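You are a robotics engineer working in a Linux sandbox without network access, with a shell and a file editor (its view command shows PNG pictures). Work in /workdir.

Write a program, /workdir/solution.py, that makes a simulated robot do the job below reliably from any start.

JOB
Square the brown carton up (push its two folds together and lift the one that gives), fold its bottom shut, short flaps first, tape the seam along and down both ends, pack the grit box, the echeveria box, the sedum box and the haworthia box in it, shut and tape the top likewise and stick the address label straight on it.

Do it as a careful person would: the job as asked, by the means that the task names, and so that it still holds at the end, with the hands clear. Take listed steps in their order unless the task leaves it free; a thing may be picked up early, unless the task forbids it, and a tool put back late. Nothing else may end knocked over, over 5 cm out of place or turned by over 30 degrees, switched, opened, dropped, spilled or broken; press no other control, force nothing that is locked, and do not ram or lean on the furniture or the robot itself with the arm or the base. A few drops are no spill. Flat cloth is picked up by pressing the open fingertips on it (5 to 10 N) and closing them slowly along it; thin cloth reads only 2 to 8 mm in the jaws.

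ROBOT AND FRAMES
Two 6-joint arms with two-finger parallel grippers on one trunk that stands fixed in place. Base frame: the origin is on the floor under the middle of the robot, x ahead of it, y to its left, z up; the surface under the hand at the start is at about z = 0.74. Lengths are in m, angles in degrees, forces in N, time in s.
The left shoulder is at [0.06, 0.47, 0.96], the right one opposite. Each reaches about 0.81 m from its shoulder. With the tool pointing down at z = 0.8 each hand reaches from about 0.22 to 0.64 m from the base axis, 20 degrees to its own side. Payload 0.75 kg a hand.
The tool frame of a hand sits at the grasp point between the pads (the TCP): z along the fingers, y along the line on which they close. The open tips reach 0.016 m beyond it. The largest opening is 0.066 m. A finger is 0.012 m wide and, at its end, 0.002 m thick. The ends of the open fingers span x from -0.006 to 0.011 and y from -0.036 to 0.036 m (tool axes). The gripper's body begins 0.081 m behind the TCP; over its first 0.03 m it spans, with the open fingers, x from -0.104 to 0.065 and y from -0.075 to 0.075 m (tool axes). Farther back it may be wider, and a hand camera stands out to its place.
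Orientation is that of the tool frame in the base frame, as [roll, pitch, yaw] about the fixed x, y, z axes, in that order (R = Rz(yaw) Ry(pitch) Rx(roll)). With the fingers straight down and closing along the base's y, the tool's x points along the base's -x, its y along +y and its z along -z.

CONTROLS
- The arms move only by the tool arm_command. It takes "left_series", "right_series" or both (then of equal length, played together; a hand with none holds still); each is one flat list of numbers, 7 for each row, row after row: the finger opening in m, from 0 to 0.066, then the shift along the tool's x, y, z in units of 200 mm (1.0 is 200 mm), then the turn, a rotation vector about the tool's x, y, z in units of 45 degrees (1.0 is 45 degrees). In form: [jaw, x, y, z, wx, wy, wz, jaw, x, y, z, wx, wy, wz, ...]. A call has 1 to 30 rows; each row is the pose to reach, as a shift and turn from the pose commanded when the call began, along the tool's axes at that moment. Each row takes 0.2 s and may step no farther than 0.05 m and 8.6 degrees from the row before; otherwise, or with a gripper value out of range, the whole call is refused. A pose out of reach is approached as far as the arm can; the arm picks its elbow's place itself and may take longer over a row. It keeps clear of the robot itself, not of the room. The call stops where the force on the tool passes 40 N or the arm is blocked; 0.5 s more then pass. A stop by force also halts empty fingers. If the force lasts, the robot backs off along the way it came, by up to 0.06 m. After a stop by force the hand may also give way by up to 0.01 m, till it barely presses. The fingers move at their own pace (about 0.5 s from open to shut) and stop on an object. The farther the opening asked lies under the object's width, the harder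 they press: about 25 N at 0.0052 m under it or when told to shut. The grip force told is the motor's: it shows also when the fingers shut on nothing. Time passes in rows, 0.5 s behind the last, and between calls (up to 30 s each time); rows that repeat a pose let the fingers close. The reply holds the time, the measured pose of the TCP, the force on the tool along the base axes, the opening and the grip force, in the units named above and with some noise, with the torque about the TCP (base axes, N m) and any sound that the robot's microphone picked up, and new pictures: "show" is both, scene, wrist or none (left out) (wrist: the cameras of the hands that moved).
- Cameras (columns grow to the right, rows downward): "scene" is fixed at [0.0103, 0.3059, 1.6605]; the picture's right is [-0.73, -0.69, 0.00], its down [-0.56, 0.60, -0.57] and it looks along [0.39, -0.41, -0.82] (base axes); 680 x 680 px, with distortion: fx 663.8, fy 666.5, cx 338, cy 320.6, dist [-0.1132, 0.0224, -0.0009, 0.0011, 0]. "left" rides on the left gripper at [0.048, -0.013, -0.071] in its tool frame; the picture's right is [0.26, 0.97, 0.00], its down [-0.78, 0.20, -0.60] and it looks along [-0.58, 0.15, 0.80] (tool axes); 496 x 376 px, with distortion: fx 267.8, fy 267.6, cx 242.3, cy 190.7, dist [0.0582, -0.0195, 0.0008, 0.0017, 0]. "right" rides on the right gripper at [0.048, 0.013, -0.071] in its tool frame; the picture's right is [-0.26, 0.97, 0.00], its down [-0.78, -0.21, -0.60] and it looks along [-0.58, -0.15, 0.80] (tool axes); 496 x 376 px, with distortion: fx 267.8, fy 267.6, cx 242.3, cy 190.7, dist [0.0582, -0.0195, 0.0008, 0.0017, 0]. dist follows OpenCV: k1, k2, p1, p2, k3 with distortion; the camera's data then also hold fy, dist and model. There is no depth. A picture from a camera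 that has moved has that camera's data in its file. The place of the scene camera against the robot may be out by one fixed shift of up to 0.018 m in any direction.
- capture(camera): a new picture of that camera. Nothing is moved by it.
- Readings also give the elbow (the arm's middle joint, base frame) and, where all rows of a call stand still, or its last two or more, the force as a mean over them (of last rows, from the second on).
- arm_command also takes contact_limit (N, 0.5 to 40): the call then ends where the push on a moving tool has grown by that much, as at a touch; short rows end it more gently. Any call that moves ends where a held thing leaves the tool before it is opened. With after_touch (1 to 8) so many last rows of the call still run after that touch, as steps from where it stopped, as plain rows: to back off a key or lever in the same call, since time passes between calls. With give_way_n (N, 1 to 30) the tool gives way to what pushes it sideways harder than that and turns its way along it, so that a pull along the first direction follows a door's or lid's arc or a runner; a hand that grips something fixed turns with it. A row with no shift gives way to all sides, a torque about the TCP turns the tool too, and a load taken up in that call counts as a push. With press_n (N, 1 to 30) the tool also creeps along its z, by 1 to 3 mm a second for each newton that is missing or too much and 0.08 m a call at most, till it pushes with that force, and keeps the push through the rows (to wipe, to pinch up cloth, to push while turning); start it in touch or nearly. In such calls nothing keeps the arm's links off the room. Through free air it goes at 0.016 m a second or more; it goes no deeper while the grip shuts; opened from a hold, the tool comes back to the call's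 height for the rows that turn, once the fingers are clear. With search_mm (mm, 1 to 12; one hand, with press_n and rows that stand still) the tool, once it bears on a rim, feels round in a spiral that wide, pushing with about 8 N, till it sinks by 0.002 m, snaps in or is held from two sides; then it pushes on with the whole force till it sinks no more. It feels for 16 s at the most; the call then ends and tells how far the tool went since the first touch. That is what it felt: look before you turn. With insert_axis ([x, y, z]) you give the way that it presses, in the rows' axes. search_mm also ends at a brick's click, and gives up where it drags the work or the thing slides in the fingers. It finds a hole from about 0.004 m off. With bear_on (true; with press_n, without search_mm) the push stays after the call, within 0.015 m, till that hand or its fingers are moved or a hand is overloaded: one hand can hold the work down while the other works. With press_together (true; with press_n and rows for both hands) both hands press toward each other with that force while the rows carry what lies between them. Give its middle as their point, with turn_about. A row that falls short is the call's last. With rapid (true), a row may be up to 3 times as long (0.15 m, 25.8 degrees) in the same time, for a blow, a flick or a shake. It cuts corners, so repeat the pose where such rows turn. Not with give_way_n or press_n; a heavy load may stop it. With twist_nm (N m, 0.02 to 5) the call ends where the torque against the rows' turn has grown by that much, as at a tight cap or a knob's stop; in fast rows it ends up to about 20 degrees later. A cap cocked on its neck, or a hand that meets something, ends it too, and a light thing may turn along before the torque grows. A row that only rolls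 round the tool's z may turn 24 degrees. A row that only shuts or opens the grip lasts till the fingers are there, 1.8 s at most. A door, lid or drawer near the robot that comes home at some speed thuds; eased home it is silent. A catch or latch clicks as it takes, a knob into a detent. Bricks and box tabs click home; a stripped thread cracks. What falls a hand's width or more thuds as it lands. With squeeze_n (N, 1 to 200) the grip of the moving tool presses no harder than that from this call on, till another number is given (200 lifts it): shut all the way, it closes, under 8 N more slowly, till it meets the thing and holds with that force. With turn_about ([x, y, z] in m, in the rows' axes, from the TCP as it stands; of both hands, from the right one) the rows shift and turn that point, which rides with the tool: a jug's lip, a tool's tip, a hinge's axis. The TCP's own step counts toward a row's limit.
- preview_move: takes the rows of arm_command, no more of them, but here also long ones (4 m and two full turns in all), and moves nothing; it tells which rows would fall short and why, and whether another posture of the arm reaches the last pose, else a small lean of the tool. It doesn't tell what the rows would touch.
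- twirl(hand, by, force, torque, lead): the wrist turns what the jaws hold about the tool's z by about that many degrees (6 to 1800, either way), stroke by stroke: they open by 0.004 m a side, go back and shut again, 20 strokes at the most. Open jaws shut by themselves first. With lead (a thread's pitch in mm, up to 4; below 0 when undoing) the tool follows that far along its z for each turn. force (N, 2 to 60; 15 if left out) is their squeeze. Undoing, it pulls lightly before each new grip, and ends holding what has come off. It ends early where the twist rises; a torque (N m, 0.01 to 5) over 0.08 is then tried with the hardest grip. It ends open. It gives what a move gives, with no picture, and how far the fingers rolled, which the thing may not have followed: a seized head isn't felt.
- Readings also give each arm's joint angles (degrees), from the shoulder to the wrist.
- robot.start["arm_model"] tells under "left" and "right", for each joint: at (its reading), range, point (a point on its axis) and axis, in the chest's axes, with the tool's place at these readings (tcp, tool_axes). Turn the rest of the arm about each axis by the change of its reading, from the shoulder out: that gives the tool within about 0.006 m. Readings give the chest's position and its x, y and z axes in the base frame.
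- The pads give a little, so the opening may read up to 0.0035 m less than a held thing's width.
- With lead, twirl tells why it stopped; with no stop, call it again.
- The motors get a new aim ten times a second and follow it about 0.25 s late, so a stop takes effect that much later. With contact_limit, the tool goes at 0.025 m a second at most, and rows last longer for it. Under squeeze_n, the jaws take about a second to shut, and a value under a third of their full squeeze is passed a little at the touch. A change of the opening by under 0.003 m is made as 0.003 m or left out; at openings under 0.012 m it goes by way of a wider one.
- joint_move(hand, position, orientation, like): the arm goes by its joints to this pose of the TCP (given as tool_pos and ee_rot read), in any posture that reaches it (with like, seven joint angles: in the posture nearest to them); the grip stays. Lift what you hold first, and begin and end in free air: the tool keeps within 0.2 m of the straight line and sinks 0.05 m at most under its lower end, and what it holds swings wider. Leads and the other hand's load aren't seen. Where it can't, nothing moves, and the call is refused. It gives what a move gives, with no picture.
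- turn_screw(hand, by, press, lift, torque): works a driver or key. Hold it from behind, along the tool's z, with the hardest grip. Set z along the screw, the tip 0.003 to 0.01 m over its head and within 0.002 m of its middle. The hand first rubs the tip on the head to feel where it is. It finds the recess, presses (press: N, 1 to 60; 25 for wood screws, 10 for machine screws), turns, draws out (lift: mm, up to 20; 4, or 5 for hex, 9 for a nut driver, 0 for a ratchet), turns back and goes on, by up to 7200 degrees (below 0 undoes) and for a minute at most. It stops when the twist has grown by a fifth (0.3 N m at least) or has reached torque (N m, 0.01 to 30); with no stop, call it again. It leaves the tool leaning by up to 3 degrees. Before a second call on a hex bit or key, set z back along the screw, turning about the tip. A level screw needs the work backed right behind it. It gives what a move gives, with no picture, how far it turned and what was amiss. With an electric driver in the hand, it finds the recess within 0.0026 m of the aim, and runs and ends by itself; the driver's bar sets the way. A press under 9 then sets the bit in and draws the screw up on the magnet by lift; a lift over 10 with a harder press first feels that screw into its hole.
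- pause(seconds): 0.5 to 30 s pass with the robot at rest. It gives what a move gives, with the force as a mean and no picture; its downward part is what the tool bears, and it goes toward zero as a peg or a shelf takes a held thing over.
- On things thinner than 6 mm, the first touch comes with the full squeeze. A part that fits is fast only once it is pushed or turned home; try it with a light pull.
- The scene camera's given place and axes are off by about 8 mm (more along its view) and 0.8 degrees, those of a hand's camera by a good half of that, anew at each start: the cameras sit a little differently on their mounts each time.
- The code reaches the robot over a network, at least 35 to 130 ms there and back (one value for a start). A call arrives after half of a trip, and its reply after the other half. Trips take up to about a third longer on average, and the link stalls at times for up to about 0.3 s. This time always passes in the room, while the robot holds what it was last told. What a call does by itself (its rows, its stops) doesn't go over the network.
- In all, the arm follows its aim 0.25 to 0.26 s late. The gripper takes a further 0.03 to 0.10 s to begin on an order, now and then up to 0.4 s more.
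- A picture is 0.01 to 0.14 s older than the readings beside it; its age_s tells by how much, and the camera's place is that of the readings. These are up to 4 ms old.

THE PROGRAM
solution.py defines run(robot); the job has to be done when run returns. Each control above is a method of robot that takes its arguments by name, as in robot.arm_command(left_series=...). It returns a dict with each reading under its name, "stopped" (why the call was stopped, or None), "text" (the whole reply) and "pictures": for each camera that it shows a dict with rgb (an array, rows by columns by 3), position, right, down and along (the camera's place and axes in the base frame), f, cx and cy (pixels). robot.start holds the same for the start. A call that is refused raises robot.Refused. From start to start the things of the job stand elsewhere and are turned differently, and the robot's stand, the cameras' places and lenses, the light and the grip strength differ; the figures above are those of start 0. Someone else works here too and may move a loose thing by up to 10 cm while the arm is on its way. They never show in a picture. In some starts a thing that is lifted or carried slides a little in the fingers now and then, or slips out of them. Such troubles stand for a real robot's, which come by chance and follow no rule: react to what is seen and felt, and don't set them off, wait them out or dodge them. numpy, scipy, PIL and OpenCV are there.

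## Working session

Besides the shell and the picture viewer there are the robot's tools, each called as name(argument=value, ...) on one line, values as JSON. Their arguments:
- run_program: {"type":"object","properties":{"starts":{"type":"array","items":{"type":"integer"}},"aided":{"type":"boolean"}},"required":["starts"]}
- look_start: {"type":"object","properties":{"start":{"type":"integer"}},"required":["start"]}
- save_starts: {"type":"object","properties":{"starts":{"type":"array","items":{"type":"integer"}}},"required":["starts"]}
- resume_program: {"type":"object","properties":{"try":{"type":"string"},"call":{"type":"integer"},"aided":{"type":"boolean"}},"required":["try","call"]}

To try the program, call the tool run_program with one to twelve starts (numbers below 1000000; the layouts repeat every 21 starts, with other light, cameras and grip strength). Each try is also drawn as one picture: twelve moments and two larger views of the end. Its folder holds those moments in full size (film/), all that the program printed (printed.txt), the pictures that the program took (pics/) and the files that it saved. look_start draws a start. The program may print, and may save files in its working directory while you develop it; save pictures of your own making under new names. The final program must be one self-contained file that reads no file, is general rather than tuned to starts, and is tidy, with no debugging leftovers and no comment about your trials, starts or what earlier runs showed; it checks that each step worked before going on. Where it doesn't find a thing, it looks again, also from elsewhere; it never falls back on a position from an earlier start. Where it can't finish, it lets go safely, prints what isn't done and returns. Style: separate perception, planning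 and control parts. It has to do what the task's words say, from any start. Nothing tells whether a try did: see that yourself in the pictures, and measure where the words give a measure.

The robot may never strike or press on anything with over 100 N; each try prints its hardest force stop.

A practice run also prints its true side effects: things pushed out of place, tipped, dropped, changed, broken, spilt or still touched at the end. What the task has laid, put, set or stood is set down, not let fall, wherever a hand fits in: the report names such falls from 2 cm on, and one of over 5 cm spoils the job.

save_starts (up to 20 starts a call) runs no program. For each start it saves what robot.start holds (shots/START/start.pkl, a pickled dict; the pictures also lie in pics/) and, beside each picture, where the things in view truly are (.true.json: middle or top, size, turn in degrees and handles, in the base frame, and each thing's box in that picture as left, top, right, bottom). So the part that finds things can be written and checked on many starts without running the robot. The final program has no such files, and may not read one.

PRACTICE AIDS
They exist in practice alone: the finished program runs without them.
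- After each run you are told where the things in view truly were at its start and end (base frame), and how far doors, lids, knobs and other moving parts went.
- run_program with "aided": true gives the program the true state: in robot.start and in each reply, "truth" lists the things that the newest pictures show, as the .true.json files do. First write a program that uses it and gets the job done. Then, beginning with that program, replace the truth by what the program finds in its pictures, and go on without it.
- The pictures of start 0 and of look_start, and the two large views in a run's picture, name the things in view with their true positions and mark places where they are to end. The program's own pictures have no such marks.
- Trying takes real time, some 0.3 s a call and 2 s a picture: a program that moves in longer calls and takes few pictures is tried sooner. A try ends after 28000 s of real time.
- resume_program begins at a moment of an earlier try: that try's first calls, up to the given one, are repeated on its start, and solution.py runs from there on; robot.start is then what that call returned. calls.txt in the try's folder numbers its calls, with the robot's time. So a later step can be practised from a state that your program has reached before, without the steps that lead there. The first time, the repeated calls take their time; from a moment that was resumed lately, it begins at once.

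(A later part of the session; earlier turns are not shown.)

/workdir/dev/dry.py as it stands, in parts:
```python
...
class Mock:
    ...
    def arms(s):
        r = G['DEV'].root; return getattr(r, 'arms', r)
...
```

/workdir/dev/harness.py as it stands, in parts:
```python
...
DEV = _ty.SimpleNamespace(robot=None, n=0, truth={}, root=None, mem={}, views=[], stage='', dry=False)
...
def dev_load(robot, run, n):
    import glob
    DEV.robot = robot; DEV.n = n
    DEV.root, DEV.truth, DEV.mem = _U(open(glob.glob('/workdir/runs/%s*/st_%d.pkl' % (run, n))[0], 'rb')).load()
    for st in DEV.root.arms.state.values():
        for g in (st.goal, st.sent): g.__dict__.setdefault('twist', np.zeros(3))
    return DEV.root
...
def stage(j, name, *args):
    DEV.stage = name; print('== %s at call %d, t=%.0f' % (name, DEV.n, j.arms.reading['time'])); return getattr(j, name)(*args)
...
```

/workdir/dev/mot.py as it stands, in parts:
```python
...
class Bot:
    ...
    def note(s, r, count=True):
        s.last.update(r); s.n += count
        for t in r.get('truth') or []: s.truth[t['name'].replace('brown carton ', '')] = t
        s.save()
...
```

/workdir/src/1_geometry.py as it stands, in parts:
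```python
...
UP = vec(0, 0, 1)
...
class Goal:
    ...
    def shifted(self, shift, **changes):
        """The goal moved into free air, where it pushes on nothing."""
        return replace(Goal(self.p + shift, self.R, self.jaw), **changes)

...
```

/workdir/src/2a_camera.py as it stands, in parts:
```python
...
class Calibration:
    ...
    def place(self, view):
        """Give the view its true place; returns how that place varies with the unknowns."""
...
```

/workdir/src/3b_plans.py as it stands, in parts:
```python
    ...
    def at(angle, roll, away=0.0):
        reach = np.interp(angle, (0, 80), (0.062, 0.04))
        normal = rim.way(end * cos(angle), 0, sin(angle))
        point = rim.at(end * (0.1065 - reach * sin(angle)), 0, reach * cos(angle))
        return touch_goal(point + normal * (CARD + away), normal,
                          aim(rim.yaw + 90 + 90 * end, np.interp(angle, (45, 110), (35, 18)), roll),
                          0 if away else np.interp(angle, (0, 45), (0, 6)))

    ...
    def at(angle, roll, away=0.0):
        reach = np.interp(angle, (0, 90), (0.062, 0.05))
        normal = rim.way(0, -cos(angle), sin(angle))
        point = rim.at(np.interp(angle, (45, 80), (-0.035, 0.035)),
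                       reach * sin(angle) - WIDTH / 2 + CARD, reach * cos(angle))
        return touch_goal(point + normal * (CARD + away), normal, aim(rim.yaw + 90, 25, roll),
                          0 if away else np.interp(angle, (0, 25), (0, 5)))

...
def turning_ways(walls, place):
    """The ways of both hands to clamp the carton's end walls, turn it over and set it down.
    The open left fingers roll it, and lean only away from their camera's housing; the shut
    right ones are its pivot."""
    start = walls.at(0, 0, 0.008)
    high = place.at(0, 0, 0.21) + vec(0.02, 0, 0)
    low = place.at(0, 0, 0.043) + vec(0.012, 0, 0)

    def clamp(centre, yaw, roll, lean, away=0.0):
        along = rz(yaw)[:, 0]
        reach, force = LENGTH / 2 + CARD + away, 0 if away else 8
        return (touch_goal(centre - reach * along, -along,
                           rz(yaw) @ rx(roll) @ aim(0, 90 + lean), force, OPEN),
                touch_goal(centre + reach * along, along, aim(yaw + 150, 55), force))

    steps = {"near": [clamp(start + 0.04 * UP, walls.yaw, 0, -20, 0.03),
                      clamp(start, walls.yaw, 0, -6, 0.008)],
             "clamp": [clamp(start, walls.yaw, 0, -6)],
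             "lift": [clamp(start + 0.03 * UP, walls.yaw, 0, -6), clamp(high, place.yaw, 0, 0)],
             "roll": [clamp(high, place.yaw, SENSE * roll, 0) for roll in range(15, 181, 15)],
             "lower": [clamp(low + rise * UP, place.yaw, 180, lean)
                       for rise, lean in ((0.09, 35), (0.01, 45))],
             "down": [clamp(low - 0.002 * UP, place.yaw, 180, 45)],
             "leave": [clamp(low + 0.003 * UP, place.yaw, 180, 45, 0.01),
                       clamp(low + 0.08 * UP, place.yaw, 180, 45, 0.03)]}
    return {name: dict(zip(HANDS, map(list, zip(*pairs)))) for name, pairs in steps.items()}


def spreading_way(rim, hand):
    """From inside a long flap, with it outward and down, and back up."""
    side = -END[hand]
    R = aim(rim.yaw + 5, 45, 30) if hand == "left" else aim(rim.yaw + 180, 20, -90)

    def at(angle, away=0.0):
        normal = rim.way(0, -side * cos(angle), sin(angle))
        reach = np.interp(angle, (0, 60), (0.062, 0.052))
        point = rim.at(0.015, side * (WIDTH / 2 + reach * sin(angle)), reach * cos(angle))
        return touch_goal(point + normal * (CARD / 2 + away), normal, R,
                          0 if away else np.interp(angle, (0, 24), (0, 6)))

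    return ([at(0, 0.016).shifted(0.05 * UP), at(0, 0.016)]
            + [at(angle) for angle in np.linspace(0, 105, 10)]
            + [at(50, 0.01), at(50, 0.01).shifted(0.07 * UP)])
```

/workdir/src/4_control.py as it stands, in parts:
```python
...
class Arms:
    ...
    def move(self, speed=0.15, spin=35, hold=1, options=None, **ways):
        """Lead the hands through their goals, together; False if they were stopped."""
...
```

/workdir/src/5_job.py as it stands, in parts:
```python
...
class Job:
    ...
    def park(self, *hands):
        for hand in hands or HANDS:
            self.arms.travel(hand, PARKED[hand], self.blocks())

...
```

```bash
cd /workdir; cat src/4_control.py src/5_job.py
```

```text
# ----------------------------------------------------------------------------
# Control
# ----------------------------------------------------------------------------

STIFFNESS = np.radians(vec(80, 215, 215, 55, 105, 26))
FRICTION_LAG = vec(0.2, 0.52, 0.35, 0.12, 0.11, 0.2)
SAG = vec(0, 0.17, 0.13, 0.7, 0.45, 0.9)
ROW_TIME = 0.2
NO_LOAD = (0.0, np.zeros(3), vec(0, 0, TIP))


def joint_torques(hand, q, force, point):
    axes, points = joint_axes(hand, q)
    return (axes * np.cross(point - points, force)).sum(1)


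def gravity_torques(hand, q):
    _, R, elbow, wrist = forward(hand, q)
    links = ((7.8, 0.3 * SHOULDER[hand] + 0.7 * elbow, 2), (7.2, 0.4 * elbow + 0.6 * wrist, 4),
             (7.8, wrist + R @ vec(-0.012, 0, 0.085), 6))
    return sum(joint_torques(hand, q, -weight * UP, centre) * (np.arange(6) < joints)
               for weight, centre, joints in links)


@dataclass
class ArmState:
    goal: Goal          # where the tool truly is to be
    q: np.ndarray       # the true joint angles for that
    sent: Goal          # the pose that the robot was last told
    drift: np.ndarray   # which way each joint last moved, from -1 to 1


class Arms:
    """Moves the arms to true poses, making up for offsets, sag, friction and softness."""

    def __init__(self, robot, calibration):
        self.robot, self.calibration = robot, calibration
        self.reading = dict(robot.start)
        self.load = {hand: None for hand in HANDS}
        self.state = {}
        for hand in HANDS:
            self.state[hand] = ArmState(None, None, self.read_pose(hand, OPEN), np.zeros(6))
            self.rest_here(hand)

    def call(self, name, **arguments):
        reply = getattr(self.robot, name)(**arguments)
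        self.reading.update(reply)
        return reply

    def read_joints(self, hand):
        return np.delete(np.array(self.reading[hand + "_joint angles"], float), 2)

    def read_pose(self, hand, jaw=None):
        R = Rotation.from_euler("xyz", self.reading[hand + "_ee_rot"], degrees=True).as_matrix()
        return Goal(np.array(self.reading[hand + "_tool_pos"], float), R, jaw)

    def joints(self, hand):
        return self.read_joints(hand) + self.calibration.offsets(hand)

    def pose(self, hand):
        """Where the tool truly is."""
        return Goal(*forward(hand, self.joints(hand))[:2], self.state[hand].sent.jaw)

    def goal(self, hand):
        return self.state[hand].goal

    def opening(self, hand):
        return self.reading[hand + "_grip_width"]

    def force(self, hand):
        return np.array(self.reading[hand + "_force"], float)

    def rest_here(self, hand):
        self.state[hand].goal, self.state[hand].q = self.pose(hand), self.joints(hand)

    def view(self, name, picture=None):
        """A new picture, placed by the calibration and with the arms marked in it."""
        if picture is None:
            picture = self.call("capture", camera=name)["pictures"][name]
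        view = View(name, picture, None if name == "scene" else self.read_joints(name))
        self.calibration.place(view)
        hide_robot(view, {h: self.joints(h) for h in HANDS}, {h: self.opening(h) for h in HANDS})
        return view

    def pause(self, seconds):
        self.call("pause", seconds=seconds)

    def order(self, hand, q, goal, drift):
        """The joint angles to ask for, so that the joints come to q."""
        tcp, R = forward(hand, q)[:2]
        weight, centre, point = self.load[hand] or NO_LOAD
        torque = (joint_torques(hand, q, goal.push, tcp + R @ point)
                  + joint_axes(hand, q)[0] @ goal.twist
                  + joint_torques(hand, q, weight * UP, tcp + R @ centre))
        return (q - self.calibration.offsets(hand) - SAG * gravity_torques(hand, q)
                + FRICTION_LAG * drift + torque / STIFFNESS)

    def swing(self, hand, q):
        """Go to these joint angles through free air."""
        state = self.state[hand]
        drift = np.clip(state.drift + (q - state.q) / FRICTION_LAG, -1, 1)
        goal = Goal(*forward(hand, q)[:2], state.sent.jaw)
        asked = self.order(hand, q, goal, drift)
        p, R = forward(hand, asked)[:2]
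        try:
            reply = self.call("joint_move", hand=hand, position=p.tolist(),
                              orientation=Rotation.from_matrix(R).as_euler("xyz", True).tolist(),
                              like=np.insert(asked, 2, 0).tolist())
        except self.robot.Refused:
            return False
        jaw = state.sent.jaw
        if reply["stopped"] or np.abs(self.joints(hand) - q).max() > 8:
            state.sent = self.read_pose(hand, jaw)
            self.rest_here(hand)
            return False
        self.state[hand] = ArmState(goal, q, Goal(p, R, jaw), drift)
        return True

    def spheres(self, hand, q=None):
        return body_spheres(hand, self.state[hand].q if q is None else q, self.state[hand].sent.jaw)

    def travel(self, hand, q, blocks):
        """Go to these joint angles, round the blocks and the other arm."""
        room = Room(blocks, self.spheres(OTHER[hand]))
        legs = find_way(self.state[hand].q, q, lambda q: room.gap(*self.spheres(hand, q)))
        if legs is None:
            raise Failure(f"the {hand} arm finds no free way")
        for leg in legs:
            start = self.state[hand].q
            for stop in np.linspace(start, leg, 2 + int(np.abs((leg - start) * SWEEP).sum() / 0.6))[1:]:
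                if not self.swing(hand, stop):
                    raise Failure(f"the {hand} arm was stopped on its way")

    def move(self, speed=0.15, spin=35, hold=1, options=None, **ways):
        """Lead the hands through their goals, together; False if they were stopped."""
        ways = {hand: way if isinstance(way, list) else [way] for hand, way in ways.items()}
        goals = {hand: [self.goal(hand)] for hand in ways}
        for k in range(max(map(len, ways.values()))):
            legs = {hand: (goals[hand][-1], way[min(k, len(way) - 1)])
                    for hand, way in ways.items()}
            count = max(steps_between(a, b, speed * ROW_TIME, spin * ROW_TIME)
                        for a, b in legs.values())
            for hand, (a, b) in legs.items():
                goals[hand] += between(a, b if b.jaw is not None else replace(b, jaw=a.jaw), count)
        states = {hand: self.states_for(hand, way[1:] + way[-1:] * hold)
                  for hand, way in goals.items()}
        rows = self.rows_for(states)
        size = math.ceil(len(rows) / math.ceil(len(rows) / 30))
        return all(self.play(rows[k:k + size], options or {}) for k in range(0, len(rows), size))

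    def states_for(self, hand, goals):
        states = [self.state[hand]]
        for goal in goals:
            last = states[-1]
            q = inverse_near(hand, goal.p, goal.R, last.q)
            if joint_margin(q) < -4:
                raise Failure(f"the {hand} arm cannot reach {np.round(goal.p, 3)}")
            drift = np.clip(last.drift + (q - last.q) / FRICTION_LAG, -1, 1)
            asked = np.clip(self.order(hand, q, goal, drift), JOINT_LOW + 1, JOINT_HIGH - 1)
            states.append(ArmState(goal, q, Goal(*forward(hand, asked)[:2], goal.jaw), drift))
        return states

    @staticmethod
    def rows_for(states):
        """One state of each moving arm a row; steps that are too long are divided."""
        rows = []
        for k in range(1, len(next(iter(states.values())))):
            count = max(steps_between(s[k - 1].sent, s[k].sent, 0.047, 8.2)
                        for s in states.values())
            parts = {hand: between(s[k - 1].sent, s[k].sent, count) for hand, s in states.items()}
            rows += [{hand: replace(states[hand][k], sent=parts[hand][i]) for hand in states}
                     for i in range(count)]
        return rows

    def play(self, rows, options):
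        arguments = dict(options)
        for hand in rows[0]:
            start = self.state[hand].sent
            arguments[hand + "_series"] = [
                float(value) for sent in (row[hand].sent for row in rows)
                for value in (sent.jaw, *((sent.p - start.p) @ start.R / 0.2),
                              *(turn_of(start.R.T @ sent.R) / 45))]
        reply = self.call("arm_command", **arguments)
        finished = not reply["stopped"] and not any("out of reach" in key for key in reply)
        for hand in rows[0]:
            way = [self.state[hand].sent] + [row[hand].sent for row in rows]
            self.state[hand] = rows[-1][hand]
            if not finished:
                here = self.read_pose(hand, way[-1].jaw)
                if "row's line" in (reply["stopped"] or ""):
                    here = replace(min(densified(way, 0.0005, 0.2),
                                       key=lambda sent: norm(sent.p - here.p)), jaw=here.jaw)
                self.state[hand].sent = here
                self.rest_here(hand)
        return finished

    def give(self, hand, direction):
        """How far the fingertips yield for each newton along a direction."""
        state = self.state[hand]
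        levers = joint_torques(hand, state.q, direction, state.goal.tip)
        return math.radians(levers @ (levers / STIFFNESS))

    def lag(self, hand):
        return self.goal(hand).tip - self.pose(hand).tip

    def lead(self, most, speed=0.05, **ways):
        """Go from goal to goal, pushing harder or less hard, by up to `most`, as the lag shows."""
        extra = dict.fromkeys(ways, 0.0)
        for goals in zip(*ways.values()):
            pushing = {hand: unit(goal.push) for hand, goal in zip(ways, goals) if goal.push.any()}
            self.move(speed, hold=0, **{
                hand: replace(goal, push=goal.push + extra[hand] * pushing.get(hand, 0))
                for hand, goal in zip(ways, goals)})
            for hand, along in pushing.items():
                more = 0.7 * (self.lag(hand) @ along) / self.give(hand, along)
                extra[hand] = np.clip(extra[hand] + np.clip(more, -2, 3), -3, most)
            print('      lead', {h: (round(extra[h], 1), (self.lag(h) * 1000).round()) for h in ways})

    def easiest(self, hand, ways):
        """The way that the arm follows best from its present posture."""
        state = self.state[hand]
        return max(ways, key=lambda way: ease(follow(hand, [state.goal] + way, state.q)))

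    def shift(self, hand, shift, **how):
        return self.move(**{hand: self.goal(hand).shifted(shift)}, **how)

    def grip(self, hand, jaw, squeeze=None, rows=3):
        options = {} if squeeze is None else {"squeeze_n": squeeze}
        self.move(**{hand: replace(self.goal(hand), jaw=jaw)}, hold=rows, options=options)
        return self.opening(hand)
# ----------------------------------------------------------------------------
# The job
# ----------------------------------------------------------------------------

class Job:
    def __init__(self, robot):
        self.calibration = Calibration()
        self.arms = Arms(robot, self.calibration)
        self.things = {}

    def blocks(self, *without):
        return [BOARD] + [block for name, block in self.things.items() if name not in without]

    def reach(self, hand, way, *without):
        """Bring the hand to the start of the way, in the posture that follows it best."""
        q, comfort = best_posture(hand, way)
        if comfort < -9:
            raise Failure(f"the {hand} arm cannot follow its way from {np.round(way[0].p, 2)}")
        if way[0].jaw is not None and way[0].jaw != self.arms.goal(hand).jaw:
            self.arms.grip(hand, way[0].jaw, rows=1)
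        self.arms.travel(hand, q, self.blocks(*without))

    def park(self, *hands):
        for hand in hands or HANDS:
            self.arms.travel(hand, PARKED[hand], self.blocks())

    def look_from(self, hand, *viewpoint_arguments):
        self.reach(hand, [viewpoint(*viewpoint_arguments)])
        return self.arms.view(hand)

    def survey(self):
        arms = self.arms
        self.things = {"all": Block(vec(0.5, 0, 0.78), np.eye(3), vec(0.6, 1.6, 0.08))}
        self.park()
        views = [arms.view("scene")]
        for hand in HANDS:
            for q in SURVEY[hand]:
                arms.travel(hand, vec(*q), self.blocks())
                views.append(arms.view(hand))
            self.park(hand)
        self.calibration.solve(views)
        for hand in HANDS:
            arms.rest_here(hand)
        views += [self.look_from("right", vec(0.46, -0.55, TABLE), -10, 65, 0.33),
                  self.look_from("right", vec(0.46, -0.22, TABLE), 20, 60, 0.36),
                  self.look_from("left", vec(0.47, 0.16, TABLE), -25, 65, 0.36)]
        self.things = self.find_things(views)

    def square(self):
        arms, flat = self.arms, self.flat
        stop = fold_stop(flat)
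        beside = fold_pusher(flat, 0.278, 0.001, 0, down=4)
        angles = (6, 10, 15, 20, 25, 32, 40, 48, 55, 60, 70, 78, 84, 90)
        lift = [fold_lifter(flat, angle) for angle in angles]
        over = [fold_lifter(flat, angle)[0] for angle in range(100, 141, 8)]
        ways = {"left": [stop.shifted(0.08 * UP), stop.shifted(0.012 * UP)],
                "right": [beside.shifted(0.08 * UP),
                          beside.shifted(0.012 * UP)]}
        self.reach("left", ways["left"])
        self.reach("right", ways["right"] + [goal for goal, _ in lift] + over)
        arms.move(**ways, speed=0.08)
        arms.move(left=stop, right=beside, speed=0.02); self.note("down")
        arms.move(left=[fold_stop(flat, f) for f in (0, 8, 14)], speed=0.015,
                  right=[fold_pusher(flat, 0.258, 0.001, 0, down=3),
                         fold_pusher(flat, 0.255, 0.002, 8), fold_pusher(flat, 0.254, 0.005, 14)]); self.note("pushed")
        for part in (lift[:3], lift[3:7], lift[7:11], lift[11:]):
            arms.move(left=[fold_stop(flat, f) for _, f in part], right=[g for g, _ in part], speed=0.025); self.note("lift")
        arms.move(left=[stop.shifted(-0.01 * flat.R[:, 0] + 0.01 * UP),
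                        stop.shifted(-0.1 * flat.R[:, 0] + 0.12 * UP)], speed=0.1)
        self.park("left")
        arms.move(right=over, speed=0.03); self.note("over")
        arms.pause(12)
        back = over[-2::-1] + [fold_lifter(flat, 85)[0].shifted(0.01 * UP)]
        arms.move(right=back + [back[-1].shifted(0.04 * flat.R[:, 0] + 0.05 * UP)], speed=0.04); self.note("free")
        self.see_lying()

    def stand(self):
        arms = self.arms
        enter, carry, leave = standing_ways(self.things["carton"], WORK_PLACE)
        self.park("left")
        self.reach("right", enter + carry + leave)
        arms.move(right=enter[1:], speed=0.08)
        arms.grip("right", 0.0); self.note("pinched")
        arms.move(right=carry[:-1], speed=0.08, spin=25); self.note("turned")
        arms.move(right=carry[-1], speed=0.03)
        arms.grip("right", 0.03)
        arms.move(right=leave, speed=0.1); self.note("free")
        self.see_standing()

    def fold_short_flaps(self):
        arms = self.arms
        ways = {hand: short_flap_way(self.rim, hand) for hand in HANDS}
        for hand in HANDS:
            self.reach(hand, ways[hand])
        arms.move(**{hand: ways[hand][1] for hand in HANDS})
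        arms.move(**{hand: ways[hand][2:-3] for hand in HANDS}, speed=0.06); self.note("in")
        arms.pause(10)
        arms.move(**{hand: ways[hand][-3:] for hand in HANDS}, speed=0.06); self.note("free")

    def fold_long_flaps(self):
        arms, rim = self.arms, self.rim
        wedge, near = wedge_way(rim), near_flap_way(rim)
        enter = [flap_pinch(rim, 0, 0.05, 0.07), flap_pinch(rim, 0, 0.05)]
        fold = [flap_pinch(rim, angle, 0.0) for angle in range(0, 66, 13)]
        self.reach("left", enter + fold)
        self.reach("right", wedge)
        arms.move(left=enter, speed=0.06)
        arms.move(right=wedge, speed=0.06); self.note("wedged")
        arms.grip("left", 0.0); print(arms.opening("left"))
        arms.move(left=fold[:4], speed=0.04, spin=20); self.note("far folded")
        arms.move(right=wedge[::-1], speed=0.08)
        arms.move(left=fold[4:], speed=0.04, spin=20); self.note("wedge out")
        self.reach("right", near)
        arms.move(right=near[1])
        arms.move(right=near[2:7], left=[against(fold[-1], g) for g in near[2:7]], speed=0.05); self.note("near half")
        arms.move(right=near[7:-1], left=[against(fold[-1], g) for g in near[7:-1]], speed=0.05); self.note("near folded")
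        arms.move(left=flap_pinch(rim, 42, 0.0), spin=20)
        arms.grip("left", 0.02)
        arms.move(left=flap_pinch(rim, 42, 0.02, 0.07), speed=0.06); self.note("left out")
        press = seam_press_way(rim)
        self.things["carton"] = Block(rim.at(0, 0, -0.055), rim.R, vec(0.225, 0.155, 0.23))
        self.reach("left", press + steady_way(rim))
        arms.move(left=press, speed=0.08); self.note("pressed")
        arms.move(right=near[-1]); self.note("free")

    def take_gun(self):
        arms, gun = self.arms, self.things["gun"]
        grip = gun_grip(gun)
        self.reach("right", [grip.shifted(0.09 * UP), grip, grip.shifted(0.15 * UP)])
        arms.move(right=grip, speed=0.08)
        arms.grip("right", 0.0, rows=5)
        R = aim(0, 49.5, 180).T
        self.held_gun = Block(R @ (ROLLER - vec(-0.046, -0.015, 0)), R, np.zeros(3))
        arms.load["right"] = (3.8, R @ vec(0.076, 0.017, 0), self.held_gun.centre)
        arms.move(right=grip.shifted(0.06 * UP, jaw=0.0), speed=0.03)
        arms.move(right=arms.easiest("right", gun_turns(gun)), speed=0.1)
        self.see_held_gun()

    def roll(self, *stations, speed=0.04):
        self.arms.move(right=gun_way(self.held_gun, self.rim, *stations), speed=speed, spin=20)
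        self.note_gun(stations[-1])

    def tape_first(self):
        arms = self.arms
        wall, top = 0.1255, 0.0145
        self.roll((0.2, 0.03, 0), (0.16, -0.05, -45), speed=0.12)
        self.roll((0.16, -0.05, -45), (wall, -0.05, -45), (wall, -0.05, -45, -7))
        self.tape_first2()

    def tape_first2(self):
        wall, top = 0.1255, 0.0145
        self.roll((wall, -0.05, -45, -7), (wall, -0.04, -45, -7, 3), (wall, 0.03, -20, -7, 2), (0.105, 0.036, -5, 0, 1))
        self.roll((0.105, 0.036, -5, 0, 1), (0.09, 0.036, 10), (0.09, top, 15), (0.09, top, 15, 0, -7))
        self.roll((0.09, top, 15, 0, -7), (0.085, top, 15, -3, -7), (0.02, top, 5, -3, -7), (0.02, top, 5, 0, -7))

    def tape_second(self):
        arms = self.arms
        wall, top = 0.1255, 0.0145
        press, steady = seam_press_way(self.rim), steady_way(self.rim)
        arms.move(left=[press[-1].shifted(0.02 * UP), press[-1].shifted(self.rim.way(-0.02, 0.06, 0.03), jaw=0.0)] + steady, speed=0.08); self.note("steady")
        self.roll((0.02, top, 5, -3, -7), (-0.095, top, 45, -3, -7))
        self.roll((-0.095, top, 45, -3, -7), (-0.138, top, 56, -3, -6))
        self.roll((-0.138, top, 56, -3, -6), (-0.138, -0.002, 58), (-wall, -0.002, 58, 9))
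        self.roll((-wall, -0.002, 58, 9), (-wall, -0.01, 58, 9, -3), (-wall, -0.046, 58, 9, -3), (-wall, -0.046, 58, 9))

    def cut(self):
        wall = 0.1255
        self.roll((-wall, -0.046, 58, 9), (-wall, -0.044, 42, 6))
        self.roll((-wall, -0.044, 42, 6), (-wall - 0.003, -0.042, 32, 6))
        self.roll((-wall - 0.003, -0.042, 32, 6), (-wall - 0.007, -0.04, 20, 6))
        self.roll((-wall - 0.007, -0.04, 20, 6), (-0.155, -0.04, 25))
        self.roll((-0.155, -0.04, 25), (-0.165, 0.05, 30), speed=0.08)
        self.roll((-0.165, 0.05, 30), (-0.16, 0.08, 30), speed=0.08)
        self.roll((-0.16, 0.08, 30), (-0.15, 0.11, 30), speed=0.08)
        self.roll((-0.15, 0.11, 30), (-0.15, 0.14, 30), speed=0.08)

    def put_gun_back(self):
        arms, gun = self.arms, self.things["gun"]
        self.roll((-0.15, 0.14, 30), (-0.05, 0.09, 10), (0.2, 0.06, 0), speed=0.12)
        arms.move(left=steady_way(self.rim)[::-1], speed=0.08)
        grip = replace(gun_grip(gun), jaw=0.0)
        arms.move(right=arms.easiest("right", [way[::-1] + [grip.shifted(0.02 * UP)] for way in gun_turns(gun)]), speed=0.12)
        arms.move(right=grip, speed=0.02); self.note("gun down")
        arms.load["right"] = None
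        arms.grip("right", 0.045)
        arms.shift("right", 0.09 * UP, speed=0.08); self.note("gun free")

    def turn_over(self):
        arms, rim = self.arms, self.rim
        self.things["carton"] = Block(rim.at(0, 0, -0.083), rim.R, vec(0.225, 0.155, 0.176))
        ways = turning_ways(Block(rim.at(0, 0, -HEIGHT / 2), rim.R, None), WORK_PLACE)
        for hand in HANDS:
            self.reach(hand, [goal for way in ways.values() for goal in way[hand]])
        for name, way in ways.items():
            if name == "lower":
                for pair in zip(between(arms.goal("left"), way["left"][0], 3) + way["left"][1:], between(arms.goal("right"), way["right"][0], 3) + way["right"][1:]):
                    arms.move(**dict(zip(HANDS, pair)), speed=0.07, spin=30); self.note(name); print('     tips', [((arms.pose(h).tip - tube()[0]) @ tube()[1] * 1000).round() for h in HANDS])
                continue
            arms.move(**way, speed=0.025 if name in ("clamp", "down") else 0.07, spin=30); self.note(name)
        self.see_standing(0.1)

    def spread_flaps(self):
        arms = self.arms
        ways = {hand: spreading_way(self.rim, hand) for hand in HANDS}
        for hand in HANDS:
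            self.reach(hand, ways[hand])
        arms.move(**{hand: ways[hand][1] for hand in HANDS}, speed=0.08); self.note("inside")
        arms.lead(6, **{hand: ways[hand][2:-2] for hand in HANDS}); self.note("out")
        arms.pause(5)
        arms.move(**{hand: ways[hand][-2:] for hand in HANDS}, speed=0.06); self.note("free")
```

```bash
cd /workdir; for f in dev/harness.py dev/cheat.py dev/dry.py dev/st.py dev/vw.py dev/chk.py dev/plan_view.py dev/crop.py dev/lib.py tmp/e.py; do echo "#### $f"; cat $f; done; cat shots/13/pics/*scene*.true.json | head -80; df -h /workdir
```

```text
#### dev/harness.py
import pickle as _pk, types as _ty, time as _time
np.set_printoptions(precision=4, suppress=True, linewidth=170)
_G = globals()
class _P(_pk.Pickler):
    def persistent_id(s, o):
        if o is DEV.robot: return 'robot'
        if isinstance(o, type) and _G.get(o.__name__) is o and o.__module__ == Goal.__module__: return 'cls:' + o.__name__
class _U(_pk.Unpickler):
    def persistent_load(s, k): return DEV.robot if k == 'robot' else _G[k[4:]]
DEV = _ty.SimpleNamespace(robot=None, n=0, truth={}, root=None, mem={}, views=[], stage='', dry=False)
def dev_save():
    if DEV.dry: return
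    with open('st_%d.pkl' % DEV.n, 'wb') as f: _P(f).dump((DEV.root, DEV.truth, DEV.mem))
def dev_load(robot, run, n):
    import glob
    DEV.robot = robot; DEV.n = n
    DEV.root, DEV.truth, DEV.mem = _U(open(glob.glob('/workdir/runs/%s*/st_%d.pkl' % (run, n))[0], 'rb')).load()
    for st in DEV.root.arms.state.values():
        for g in (st.goal, st.sent): g.__dict__.setdefault('twist', np.zeros(3))
    return DEV.root
def dev_new(robot):
    DEV.robot = robot; dev_note(robot.start); j = DEV.root = Job(robot)
    for k in ('pictures', 'truth'): j.arms.reading.pop(k, None)
    return j
def dev_note(r):
    for t in r.get('truth') or []: DEV.truth[t['name'].replace('brown carton ', '')] = dict(t, n=DEV.n)
_call, _view = Arms.call, Arms.view
def _dev_call(self, name, **kw):
    if DEV.root is not None: dev_save()
    try: r = _call(self, name, **kw)
    except Exception as e: print('   REFUSED', name, str(e)[:200]); raise
    DEV.n += 1; dev_note(r); self.reading.pop('pictures', None); self.reading.pop('truth', None)
    odd = {k: x for k, x in r.items() if k not in ('text', 'truth', 'pictures', 'time', 'taken') and x is not None and not k.startswith(('left_', 'right_', 'chest', 'left joints', 'right joints', 'stops so', 'stopped in'))}
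    if odd: print('   call', DEV.n, str(odd)[:130])
    return r
def _dev_view(self, name, picture=None):
    v = _view(self, name, picture)
    DEV.views.append(dict(n=DEV.n, stage=DEV.stage, name=name, told=v.told, K=v.K, dist=v.dist, read={h: self.read_joints(h) for h in HANDS}, jaw={h: self.opening(h) for h in HANDS}, truth=dict(DEV.truth), sum=int(v.rgb.astype(np.int64).sum())))
    return v
Arms.call, Arms.view = _dev_call, _dev_view
def tube():
    t = DEV.truth; L, R_ = vec(*t['left wall']['centre']), vec(*t['right wall']['centre'])
    X = unit(R_ - L); Z = -vec(*t['left wall']['axis']); Z = unit(Z - X * (Z @ X))
    return (L + R_) / 2, np.column_stack([X, np.cross(Z, X), Z])
def flaps(which=''):
    return ' '.join('%s=%d%s' % (''.join(w[0] for w in k.split()), round(t['now']), '' if DEV.n - t.get('n', 0) < 1 else '?') for k, t in sorted(DEV.truth.items()) if 'now' in t and (which in k or k == 'left wall'))
def tell(a, tag='', hands=HANDS, which=''):
    if DEV.dry: return
    c, K = tube()
    print(DEV.n, tag, *['%s e%s F%s' % (h[0].upper(), np.round((a.pose(h).p - a.goal(h).p) * 1000).astype(int), np.round(a.force(h)).astype(int)) for h in hands], np.round(c, 3), 'yaw %.0f Z%s' % (heading(K[:, 0]), np.round(K[:, 2], 2)), flaps(which))
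def _note(self, tag, cam='scene'):
    self.arms.view(cam); tell(self.arms, tag, which=DEV.mem.get('which', 'bottom'))
Job.note = _note
def stage(j, name, *args):
    DEV.stage = name; print('== %s at call %d, t=%.0f' % (name, DEV.n, j.arms.reading['time'])); return getattr(j, name)(*args)
def run(robot):
    t = _time.time()
    try: trial(robot)
    finally:
        if DEV.root is not None:
            dev_save(); print('end at call', DEV.n, 'real %.0f s' % (_time.time() - t))
            if not DEV.dry: _pk.dump((DEV.root.calibration.x, DEV.views), open('views.pkl', 'wb'))
#### dev/cheat.py
def _tb(k):
    t = DEV.truth[k]; return Block(vec(*t['centre']), rz(t['yaw']), vec(*t['size']))
def _find_things(self, views):
    T = {k: _tb(k + ' box') for k in BOX_SIZES if k + ' box' in DEV.truth}
    for k, n in (('gun', 'red tape gun'), ('feeder', 'label feeder'), ('label', 'address label')):
        if n in DEV.truth: T[k] = _tb(n)
    f = _tb('brown carton'); self.flat = Block(vec(*f.centre[:2], TABLE), f.R, np.zeros(3))
    T['carton'] = Block(self.flat.at(0.075, 0, 0.004), f.R, vec(0.37, 0.246, 0.008)); return T
def _see_lying(self):
    self.things['carton'] = Block(self.flat.at(-0.01, 0, 0.075), self.flat.R @ rx(90), vec(0.26, 0.157, 0.246))
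    p = self.things['carton'].centre
    self.look_from('right', p, 50, 35, 0.36); self.look_from('left', p, -50, 35, 0.38); self.note('lying')
    c, K = tube(); yaw = heading(K[:, 0])
    if not DEV.dry: self.things['carton'] = Block(c, rz(yaw) @ rx(90), vec(0.225, 0.156, 0.246))
def _see_standing(self, top=HEIGHT + FLAP):
    self.things['carton'] = Block(WORK_PLACE.at(0, 0, 0.123), WORK_PLACE.R, vec(0.235, 0.17, 0.246))
    p = WORK_PLACE.at(0, 0, top - 0.03)
    self.look_from('right', p, 75, 35, 0.33); self.look_from('left', p, -65, 35, 0.35); self.note('standing')
    c, K = tube(); yaw = -48 + wrap(heading(K[:, 0]) + 48, 180)
    if DEV.dry: c, yaw = WORK_PLACE.centre, -48
    self.things['carton'] = Block(vec(c[0], c[1], TABLE + 0.123), rz(yaw), vec(0.225, 0.156, 0.246)); self.rim = Block(vec(c[0], c[1], TABLE + top), rz(yaw), np.zeros(3))
Job.find_things, Job.see_lying, Job.see_standing = _find_things, _see_lying, _see_standing

def true_gun(a):
    g = DEV.truth['red tape gun']; P = a.pose('right'); c, h = ((vec(*x) - P.p) @ P.R for x in (g['centre'], g['handles'][0]))
    u = unit(c - h); z = unit(np.cross(u, vec(0, -1, 0))); T = np.column_stack([u, np.cross(z, u), z]) @ rz(-10.3)
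    return Block(c + T @ ROLLER, T, np.zeros(3)), g['n'] == DEV.n
def _see_held_gun(self):
    self.arms.view('right'); b, fresh = true_gun(self.arms); print('   held gun', self.held_gun.centre.round(3), 'true', b.centre.round(3), fresh, 'turn', turn_of(self.held_gun.R.T @ b.R).round(1))
    if fresh and not DEV.dry: self.held_gun = b
def _note_gun(self, st):
    a = self.arms; a.view('scene')
    if DEV.dry: return
    b, fresh = true_gun(a); P = a.pose('right'); c, K = tube(); u = (P.R @ b.R)[:, 0] @ self.rim.R
    loc = lambda b: np.round((P.p + P.R @ b.centre - self.rim.centre) @ self.rim.R * 1000).astype(int)
    print(DEV.n, 'aim', np.round(vec(*st[:2]) * 1000), st[2], 'fk', loc(self.held_gun), 'true' if fresh else 'old', loc(b), 'k %.0f' % math.degrees(math.atan2(u[0], -u[2])), 'F', np.round(a.force('right') @ self.rim.R).astype(int), 'w %.4f' % a.opening('right'), 'carton', np.round((c - self.rim.centre) @ self.rim.R * 1000).astype(int), '%.0f' % wrap(heading(K[:, 0]) - self.rim.yaw, 180), flaps(DEV.mem.get('which', 'bottom')))
Job.see_held_gun, Job.note_gun = _see_held_gun, _note_gun
#### dev/dry.py
"""run solution.py against an ideal mock robot (catches errors and reach failures)"""
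import sys; sys.path.insert(0, '/workdir/dev')
import runpy, os, sys, pickle, numpy as np, io, contextlib
from scipy.spatial.transform import Rotation
os.makedirs('/tmp/dry', exist_ok=True); os.chdir('/tmp/dry')
G = runpy.run_path('/workdir/solution.py'); G = G['run'].__globals__
START = pickle.load(open('/workdir/shots/13/start.pkl', 'rb'))
class Mock:
    class Refused(Exception): pass
    start = START
    def arms(s):
        r = G['DEV'].root; return getattr(r, 'arms', r)
    def out(s, h, p, R, jaw, near):
        q = G['inverse_near'](h, p, R, near)
        if q is None: print('   MOCK: out of reach', h, p); q = near
        return {h + '_tool_pos': list(p), h + '_ee_rot': list(Rotation.from_matrix(R).as_euler('xyz', True)), h + '_joint angles': list(np.insert(q, 2, 0)), h + '_grip_width': jaw}
    def arm_command(s, **k):
        r = {'stopped': None}; a = s.arms()
        for h in ('left', 'right'):
            if h + '_series' in k:
                rows = np.reshape(k[h + '_series'], (-1, 7)); st = a.state[h].sent; q = a.read_joints(h); assert len(rows) <= 30
                for row in rows:
                    p, R = st.p + st.R @ row[1:4] * 0.2, st.R @ G['turned'](row[4:] * 45); o = s.out(h, p, R, row[0], q); q = np.delete(o[h + '_joint angles'], 2)
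                r.update(o)
        s.check(r)
        return r
    def check(s, r):
        a = s.arms(); q = {h: np.delete(r.get(h + '_joint angles', a.reading[h + '_joint angles']), 2) + a.calibration.offsets(h) for h in ('left', 'right')}
        L, R = (G['body_spheres'](h, q[h], a.state[h].sent.jaw) for h in q); g = (G['cdist'](L[0], R[0]) - L[1][:, None] - R[1]).min()
        if g < 0.03: print('   MOCK: arms %.0f mm apart after call' % (g * 1000), G['DEV'].n + 1)
    def joint_move(s, hand, position, orientation, like):
        return dict(s.out(hand, np.array(position), Rotation.from_euler('xyz', orientation, True).as_matrix(), s.arms().opening(hand), np.delete(like, 2)), stopped=None)
    def capture(s, camera): return {'pictures': START['pictures'], 'stopped': None}
    def pause(s, seconds): return {'stopped': None}
G['DEV'].dry = True; G['Calibration'].solve = lambda *a: None
from plan_view import truth; START['truth'] = list(truth(13).values())
G['run'](Mock()); print('dry run ok, calls up to', G['DEV'].n)
#### dev/st.py
"""offline: load a saved state.  from st import *; j = load('036', 124)"""
import sys, pickle, types; sys.path.insert(0, '/workdir/dev')
import build as _b
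exec(compile(_b.source() + open('/workdir/dev/harness.py').read() + open('/workdir/dev/cheat.py').read(), 'all_src', 'exec'))
def load(run, n): DEV.dry = True; return dev_load(types.SimpleNamespace(), run, n)
#### dev/vw.py
"""load the views of a run: V = views('042') -> list of View with .meta, calibrated"""
from st import *
import glob, pickle
def views(run, cal=None):
    d = glob.glob('/workdir/runs/%s*' % run)[0]; x, M = pickle.load(open(d + '/views.pkl', 'rb'))
    F = sorted(glob.glob(d + '/pics/*.png'), key=lambda f: int(f.split('/')[-1].split('_')[0])); ims = {}
    for f in F:
        im = cv2.imread(f)[..., ::-1].copy(); ims.setdefault(int(im.astype(np.int64).sum()), (im, f))
    C = Calibration(); C.x = x if cal is None else cal; out = []
    for m in M:
        if m['sum'] not in ims: continue
        K = m['K']; pic = dict(rgb=ims[m['sum']][0], position=m['told'][0], right=m['told'][1][0], down=m['told'][1][1], along=m['told'][1][2], f=K[0, 0], fy=K[1, 1], cx=K[0, 2], cy=K[1, 2], dist=m['dist'])
        v = View(m['name'], pic, None if m['name'] == 'scene' else m['read'][m['name']]); C.place(v)
        v.meta = m; v.file = ims[m['sum']][1]; v.q = {h: m['read'][h] + C.offsets(h) for h in HANDS}; hide_robot(v, v.q, m['jaw']); out.append(v)
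    return out
def sheet(ims, cols, name='/workdir/tmp/m.png'):
    H = max(i.shape[0] for i in ims); W = max(i.shape[1] for i in ims); M = np.zeros(((len(ims) + cols - 1) // cols * H, cols * W, 3), np.uint8)
    for k, im in enumerate(ims): M[k // cols * H:k // cols * H + im.shape[0], k % cols * W:k % cols * W + im.shape[1]] = im
    cv2.imwrite(name, M[..., ::-1])
def canvas(v, s=1.0, box=None):
    x0, y0, x1, y1 = box or (0, 0, v.rgb.shape[1], v.rgb.shape[0])
    im = cv2.resize(v.rgb[y0:y1, x0:x1], None, fx=s, fy=s, interpolation=cv2.INTER_CUBIC if s >= 1 else cv2.INTER_AREA)
    return im, lambda P: ((v.project(P) - (x0, y0) + 0.5) * s - 0.5)
def dots(im, px, col, r=1):
    for p in np.reshape(px, (-1, 2)):
        if np.abs(p).max() < 5000: cv2.circle(im, (int(p[0] * 8), int(p[1] * 8)), int(r * 8), col, -1, cv2.LINE_AA, 3)
#### dev/chk.py
"""dense clearance checks for designed ways"""
from st import *
import st as _st
def dense(jaw):
    F=[]
    for s in (-1,1):
        e=finger_points(jaw,s,np.linspace(0,0.095,25)).reshape(-1,4,3); F.append(np.linspace(e[:,:,None],e[:,None],6).reshape(-1,3))
    F=np.unique(np.vstack(F).round(4),axis=0)
    B=np.vstack([grid_points(np.linspace(-.035,.015,11),np.linspace(-.075,.075,31),np.linspace(-.081,-.115,8)),
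       grid_points(np.linspace(.015,.066,8),np.linspace(-.024,.024,7),np.linspace(-.078,-.1,5)),
       np.linspace(HOUSING[:,None],HOUSING[None],6).reshape(-1,3), grid_points(np.linspace(-.035,.03,7),np.linspace(-.04,.04,9),np.linspace(-.115,-.2,9))])
    return F,B
def flap_block(rim,side,angle):
    # side: 0 right,1 far,2 left,3 near ; angle>0 inward
    R=rim.R@rz(90*side); half=(LENGTH,WIDTH)[side%2]/2; span=(WIDTH,LENGTH)[side%2]
    F=R@ry(-angle)
    return Block(rim.centre+R@vec(half,0,0)+F@vec(0,0,FLAP/2),F,vec(CARD,span,FLAP))
def wall_blocks(rim):
    return [flap_block(Block(rim.centre,rim.R,0),s,180) for s in range(4)]
def gaps(goal,blocks,jaw=None):
    F,B=dense(goal.jaw if jaw is None else jaw); out=[]
    for P in (F,B):
        W=goal.p+P@goal.R.T; out.append([int(round(b.distance(W).min()*1000)) for b in blocks]+[int((W[:,2].min()-TABLE)*1000)])
    return out
def pair(ways):
    paths={h:max((follow(h,ways[h],inverse(h,ways[h][0].p,ways[h][0].R,f)) for f in (0,1)),key=lambda p:min(ease(p),20)) for h in ways}
    out={h:'ease %.0f room %.0f'%(ease(p),1000*min(Room([]).gap(*body_spheres(h,q,ways[h][0].jaw)) for q in p)) if p is not None else None for h,p in paths.items()}
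    if len(ways)==2 and all(out.values()):
        g=[]
        for a,b in zip(*ways.values()):
            S=[body_spheres(h,inverse(h,x.p,x.R),x.jaw) for h,x in zip(ways,(a,b))]; g.append(int(1000*(cdist(S[0][0],S[1][0])-S[0][1][:,None]-S[1][1]).min()))
        out['apart']=min(g)
    return out
#### dev/plan_view.py
import json, glob, sys, numpy as np, cv2
sys.path.insert(0,'/workdir/dev')
from kin import *
def truth(n):
    T={}
    for f in glob.glob('/workdir/shots/%d/pics/*.true.json'%n):
        d=json.load(open(f)); d=d if isinstance(d,list) else d['things']
        for t in d: T[t['name']]=t
    return T
if __name__=='__main__':
    tiles=[]
    for n in range(20):
        T=truth(n); S=330; im=np.full((230,400,3),255,np.uint8)
        px=lambda p:(int((0.47-p[1])*S),int((0.86-p[0])*S))
        def rect(c,yaw,x0,x1,y0,y1,col):
            P=[np.array(c[:2])+Rz(yaw)[:2,:2]@vec(a,b) for a,b in((x0,y0),(x1,y0),(x1,y1),(x0,y1))]
            cv2.polylines(im,[np.array([px(p) for p in P])],True,col,1,cv2.LINE_AA)
        for x in (0.3,0.5,0.7): cv2.line(im,px((x,0.5)),px((x,-0.8)),(225,225,225))
        for y in (-0.4,-0.2,0,0.2,0.4): cv2.line(im,px((0.1,y)),px((0.9,y)),(225,225,225) if y else (170,170,170))
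        for h in SHOULDER: cv2.circle(im,px(SHOULDER[h]),int(0.595*S),(255,200,200))
        for k,t in T.items():
            if k=='brown carton': rect(t['centre'],t['yaw'],-.11,.26,-.123,.123,(0,80,160)); rect(t['centre'],t['yaw'],-.11,.11,-.048,.048,(0,80,160))
            elif 'carton' not in k and 'size' in t and 'centre' in t:
                a,b=t['size'][:2]; rect(t['centre'],t['yaw'],-a/2,a/2,-b/2,b/2,{'g':(90,90,90),'e':(0,160,0),'s':(0,200,220),'h':(200,0,200),'r':(0,0,255)}.get(k[0],(0,0,0)))
        cv2.putText(im,str(n),(3,15),0,0.5,(0,0,0)); cv2.rectangle(im,(0,0),(399,229),(0,0,0)); tiles.append(im)
        print(n,sorted(k for k in T if 'carton' not in k and 'box' not in k), [ (T[k]['centre'][:2],T[k]['yaw']) for k in ('red tape gun',) if k in T])
    cv2.imwrite('/workdir/tmp/m.png',np.vstack([np.hstack(tiles[i:i+4]) for i in range(0,20,4)]))
#### dev/crop.py
import sys, cv2, numpy as np, glob
# usage: crop.py run cols scale x0 y0 x1 y1 index...   (index: position in the sorted picture list; crop applies to scene pictures)
run, cols, sc = sys.argv[1], int(sys.argv[2]), float(sys.argv[3]); x0, y0, x1, y1 = map(int, sys.argv[4:8])
F = sorted(glob.glob('/workdir/runs/%s*/pics/*.png' % run), key=lambda f: int(f.split('/')[-1].split('_')[0])); ims = []
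for i in (map(int, sys.argv[8:]) if sys.argv[8:] else range(len(F))):
    im = cv2.imread(F[i]); W, H = int((x1 - x0) * sc), int((y1 - y0) * sc)
    if 'scene' in F[i]: im = cv2.resize(im[y0:y1, x0:x1], (W, H), interpolation=cv2.INTER_CUBIC)
    else: k = min(W / im.shape[1], H / im.shape[0]); im = cv2.resize(im, None, fx=k, fy=k, interpolation=cv2.INTER_AREA if k < 1 else cv2.INTER_CUBIC)[:H, :W]
    cv2.putText(im, '%d %s' % (i, F[i].split('/')[-1][:-4]), (4, 14), 0, 0.45, (0, 255, 255), 1); ims.append(im)
H = max(i.shape[0] for i in ims); W = max(i.shape[1] for i in ims); M = np.zeros(((len(ims) + cols - 1) // cols * H, cols * W, 3), np.uint8)
for k, im in enumerate(ims): M[k // cols * H:k // cols * H + im.shape[0], k % cols * W:k % cols * W + im.shape[1]] = im
cv2.imwrite('/workdir/tmp/m.png', M)
#### dev/lib.py
import sys; sys.path.insert(0, '/workdir/dev')
import build as _b
exec(compile(_b.source(), 'all_src', 'exec'))
np.set_printoptions(precision=4, suppress=True, linewidth=190)
#### tmp/e.py
def trial(robot):
    j = dev_load(robot, '044', 292); a = j.arms
    def show(tag):
        a.view('left'); a.view('scene')
        if DEV.dry: return False
        t = [((a.pose(h).tip - tube()[0]) @ tube()[1] * 1000).round(1) for h in HANDS]
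        print(DEV.n, tag, t, tube()[0].round(3), tube()[1][:, 2].round(2), [a.force(h).round() for h in HANDS], a.joints('left').round(1), 'true lean %.1f' % math.degrees(math.asin(-a.pose('left').R[2, 2]))); return abs(t[0][2]) > 40
    for k in range(12):
        g = a.goal('left'); R = turned(WORK_PLACE.R[:, 1] * (0.5 if k < 7 else 3)) @ g.R
        a.move(left=replace(g, R=R, p=g.tip - R[:, 2] * TIP), right=a.goal('right'))
        if show('lean %.1f' % math.degrees(math.asin(-R[2, 2]))): return
{"time_s": 0.0, "things": [{"name": "brown carton", "centre": [0.43, -0.155, 0.742], "size": [0.22, 0.096, 0.004], "yaw": -90.0, "tilt": 0, "foot_top_z": [0.74, 0.743]}, {"name": "grit box", "centre": [0.615, -0.047, 0.756], "size": [0.075, 0.045, 0.032], "yaw": 151.0, "tilt": 0, "foot_top_z": [0.74, 0.772], "box": [393, 281, 443, 322]}, {"name": "brown carton inside", "top": [0.388, -0.155, 0.818], "size": [0.208, 0.138], "yaw": -90.0}, {"name": "echeveria box", "centre": [0.28, 0.183, 0.76], "size": [0.085, 0.05, 0.04], "yaw": 100.0, "tilt": 0, "foot_top_z": [0.74, 0.78], "box": [199, 211, 237, 258]}, {"name": "sedum box", "centre": [0.469, 0.041, 0.76], "size": [0.085, 0.05, 0.04], "yaw": 115.0, "tilt": 0, "foot_top_z": [0.74, 0.78], "box": [302, 247, 352, 301]}, {"name": "haworthia box", "centre": [0.427, 0.211, 0.76], "size": [0.085, 0.05, 0.04], "yaw": -160.0, "tilt": 0, "foot_top_z": [0.74, 0.78], "box": [265, 192, 317, 237]}, {"name": "address label", "centre": [0.578, 0.07, 0.815], "size": [0.07, 0.1, 0.0], "yaw": -90.0, "tilt": 0, "foot_top_z": [0.814, 0.816], "box": [353, 216, 416, 250]}, {"name": "brown carton left bottom flap", "centre": [0.348, -0.12, 0.748], "handles": [[0.318, -0.144, 0.749]], "moves": "turns", "axis": [0.0, -1.0, 0.03], "pivot": [0.386, -0.12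, 0.748], "now": 0.0, "shut_open": [90.0, 0.0], "box": [243, 323, 299, 401]}, {"name": "brown carton front bottom flap", "centre": [0.344, -0.155, 0.742], "handles": [[0.314, -0.119, 0.742]], "moves": "turns", "axis": [0.0, 1.0, 0.0], "pivot": [0.382, -0.155, 0.742], "now": 0.0, "shut_open": [90.0, 0.0], "box": [241, 331, 296, 404]}, {"name": "brown carton left wall", "centre": [0.43, -0.12, 0.748], "moves": "turns", "axis": [-1.0, 0.0, 0.0], "pivot": [0.43, -0.195, 0.749], "now": 2.0, "shut_open": [90.0, 0.0], "box": [286, 314, 356, 394]}, {"name": "brown carton left top flap", "centre": [0.512, -0.12, 0.748], "handles": [[0.542, -0.12, 0.748]], "moves": "turns", "axis": [0.0, 1.0, -0.03], "pivot": [0.474, -0.12, 0.748], "now": 0.0, "shut_open": [90.0, 0.0], "box": [339, 309, 403, 384]}, {"name": "brown carton back bottom flap", "centre": [0.344, -0.305, 0.751], "handles": [[0.314, -0.341, 0.751]], "moves": "turns", "axis": [0.0, -1.0, 0.0], "pivot": [0.382, -0.305, 0.751], "now": 0.0, "shut_open": [90.0, 0.0], "box": [248, 396, 319, 542]}, {"name": "brown carton front top flap", "centre": [0.516, -0.155, 0.742], "handles": [[0.546, -0.155, 0.742]], "moves": "turns", "axis": [0.0, -1.0, 0.0], "pivot": [0.478, -0.155, 0.742], "now": 0.0, "shut_open": [90.0, 0.0], "box": [356, 310, 404, 386]}, {"name": "brown carton back wall", "centre": [0.43, -0.305, 0.751], "moves": "turns", "axis": [-1.0, 0.0, 0.0], "pivot": [0.43, -0.415, 0.749], "now": 178.0, "shut_open": [90.0, 0.0], "box": [296, 385, 391, 535]}, {"name": "brown carton right bottom flap", "centre": [0.347, -0.34, 0.744], "handles": [[0.318, -0.316, 0.744]], "moves": "turns", "axis": [0.0, 1.0, -0.03], "pivot": [0.386, -0.34, 0.744], "now": -0.0, "shut_open": [90.0, 0.0], "box": [266, 532, 318, 543]}, {"name": "brown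 carton right wall", "centre": [0.43, -0.34, 0.744], "moves": "turns", "axis": [-1.0, 0.0, 0.0], "pivot": [0.43, -0.265, 0.743], "now": 2.0, "shut_open": [90.0, 0.0], "box": [323, 523, 387, 536]}]}Filesystem      Size  Used Avail Use% Mounted on
/dev/vda        252G  1.9G   80G   3% /
```

```bash
cd /workdir; python3 - <<'E'
import re
p='src/3b_plans.py'; s=open(p).read()
s=s.replace("SENSE * roll","-roll")
s=s.replace("""[clamp(low + 0.003 * UP, place.yaw, 180, 45, 0.01),
                       clamp(low + 0.08 * UP, place.yaw, 180, 45, 0.03)]}""","""[clamp(low + 0.003 * UP, place.yaw, 180, 45, 0.008),
                       clamp(low + 0.08 * UP, place.yaw, 180, 45, 0.02)]}""")
s=s.replace("for angle in np.linspace(0, 105, 10)]\n            + [at(50, 0.01), at(50, 0.01).shifted(0.07 * UP)])","for angle in np.linspace(0, 72, 7)]\n            + [at(30, 0.01), at(30, 0.01).shifted(0.06 * UP)])")
open(p,'w').write(s)
p='src/5_job.py'; s=open(p).read()
a=s.index('            if name == "lower":'); b=s.index('            arms.move(**way, speed=0.025')
s=s[:a]+s[b:]
open(p,'w').write(s)
E
cat > tmp/e.py <<'E'
def trial(robot):
    j = dev_load(robot, '043', 264); DEV.mem['which'] = 'top'
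    stage(j, 'turn_over'); stage(j, 'spread_flaps')
    j.park(); j.note('parked')
E
./go
```

```text
      lead {'left': (np.float64(-1.6), array([-19., -11., -27.])), 'right': (np.float64(0.3), array([ 0.,  2., -8.]))}
      lead {'left': (np.float64(-3.0), array([-24., -16., -23.])), 'right': (np.float64(-1.1), array([ 3.,  4., -4.]))}
      lead {'left': (np.float64(-3.0), array([-16., -10., -23.])), 'right': (np.float64(-1.2), array([ 2.,  3., -4.]))}
      lead {'left': (np.float64(-2.6), array([-13.,  -8., -18.])), 'right': (np.float64(-0.8), array([ 1.,  3., -4.]))}
      lead {'left': (np.float64(-2.4), array([-11.,  -8.,  -9.])), 'right': (np.float64(-0.8), array([ 2.,  3., -2.]))}
      lead {'left': (np.float64(-2.2), array([-7., -6., -4.])), 'right': (np.float64(-1.5), array([1., 3., 0.]))}
end at call 331 real 2 s
dry run ok, calls up to 331
```

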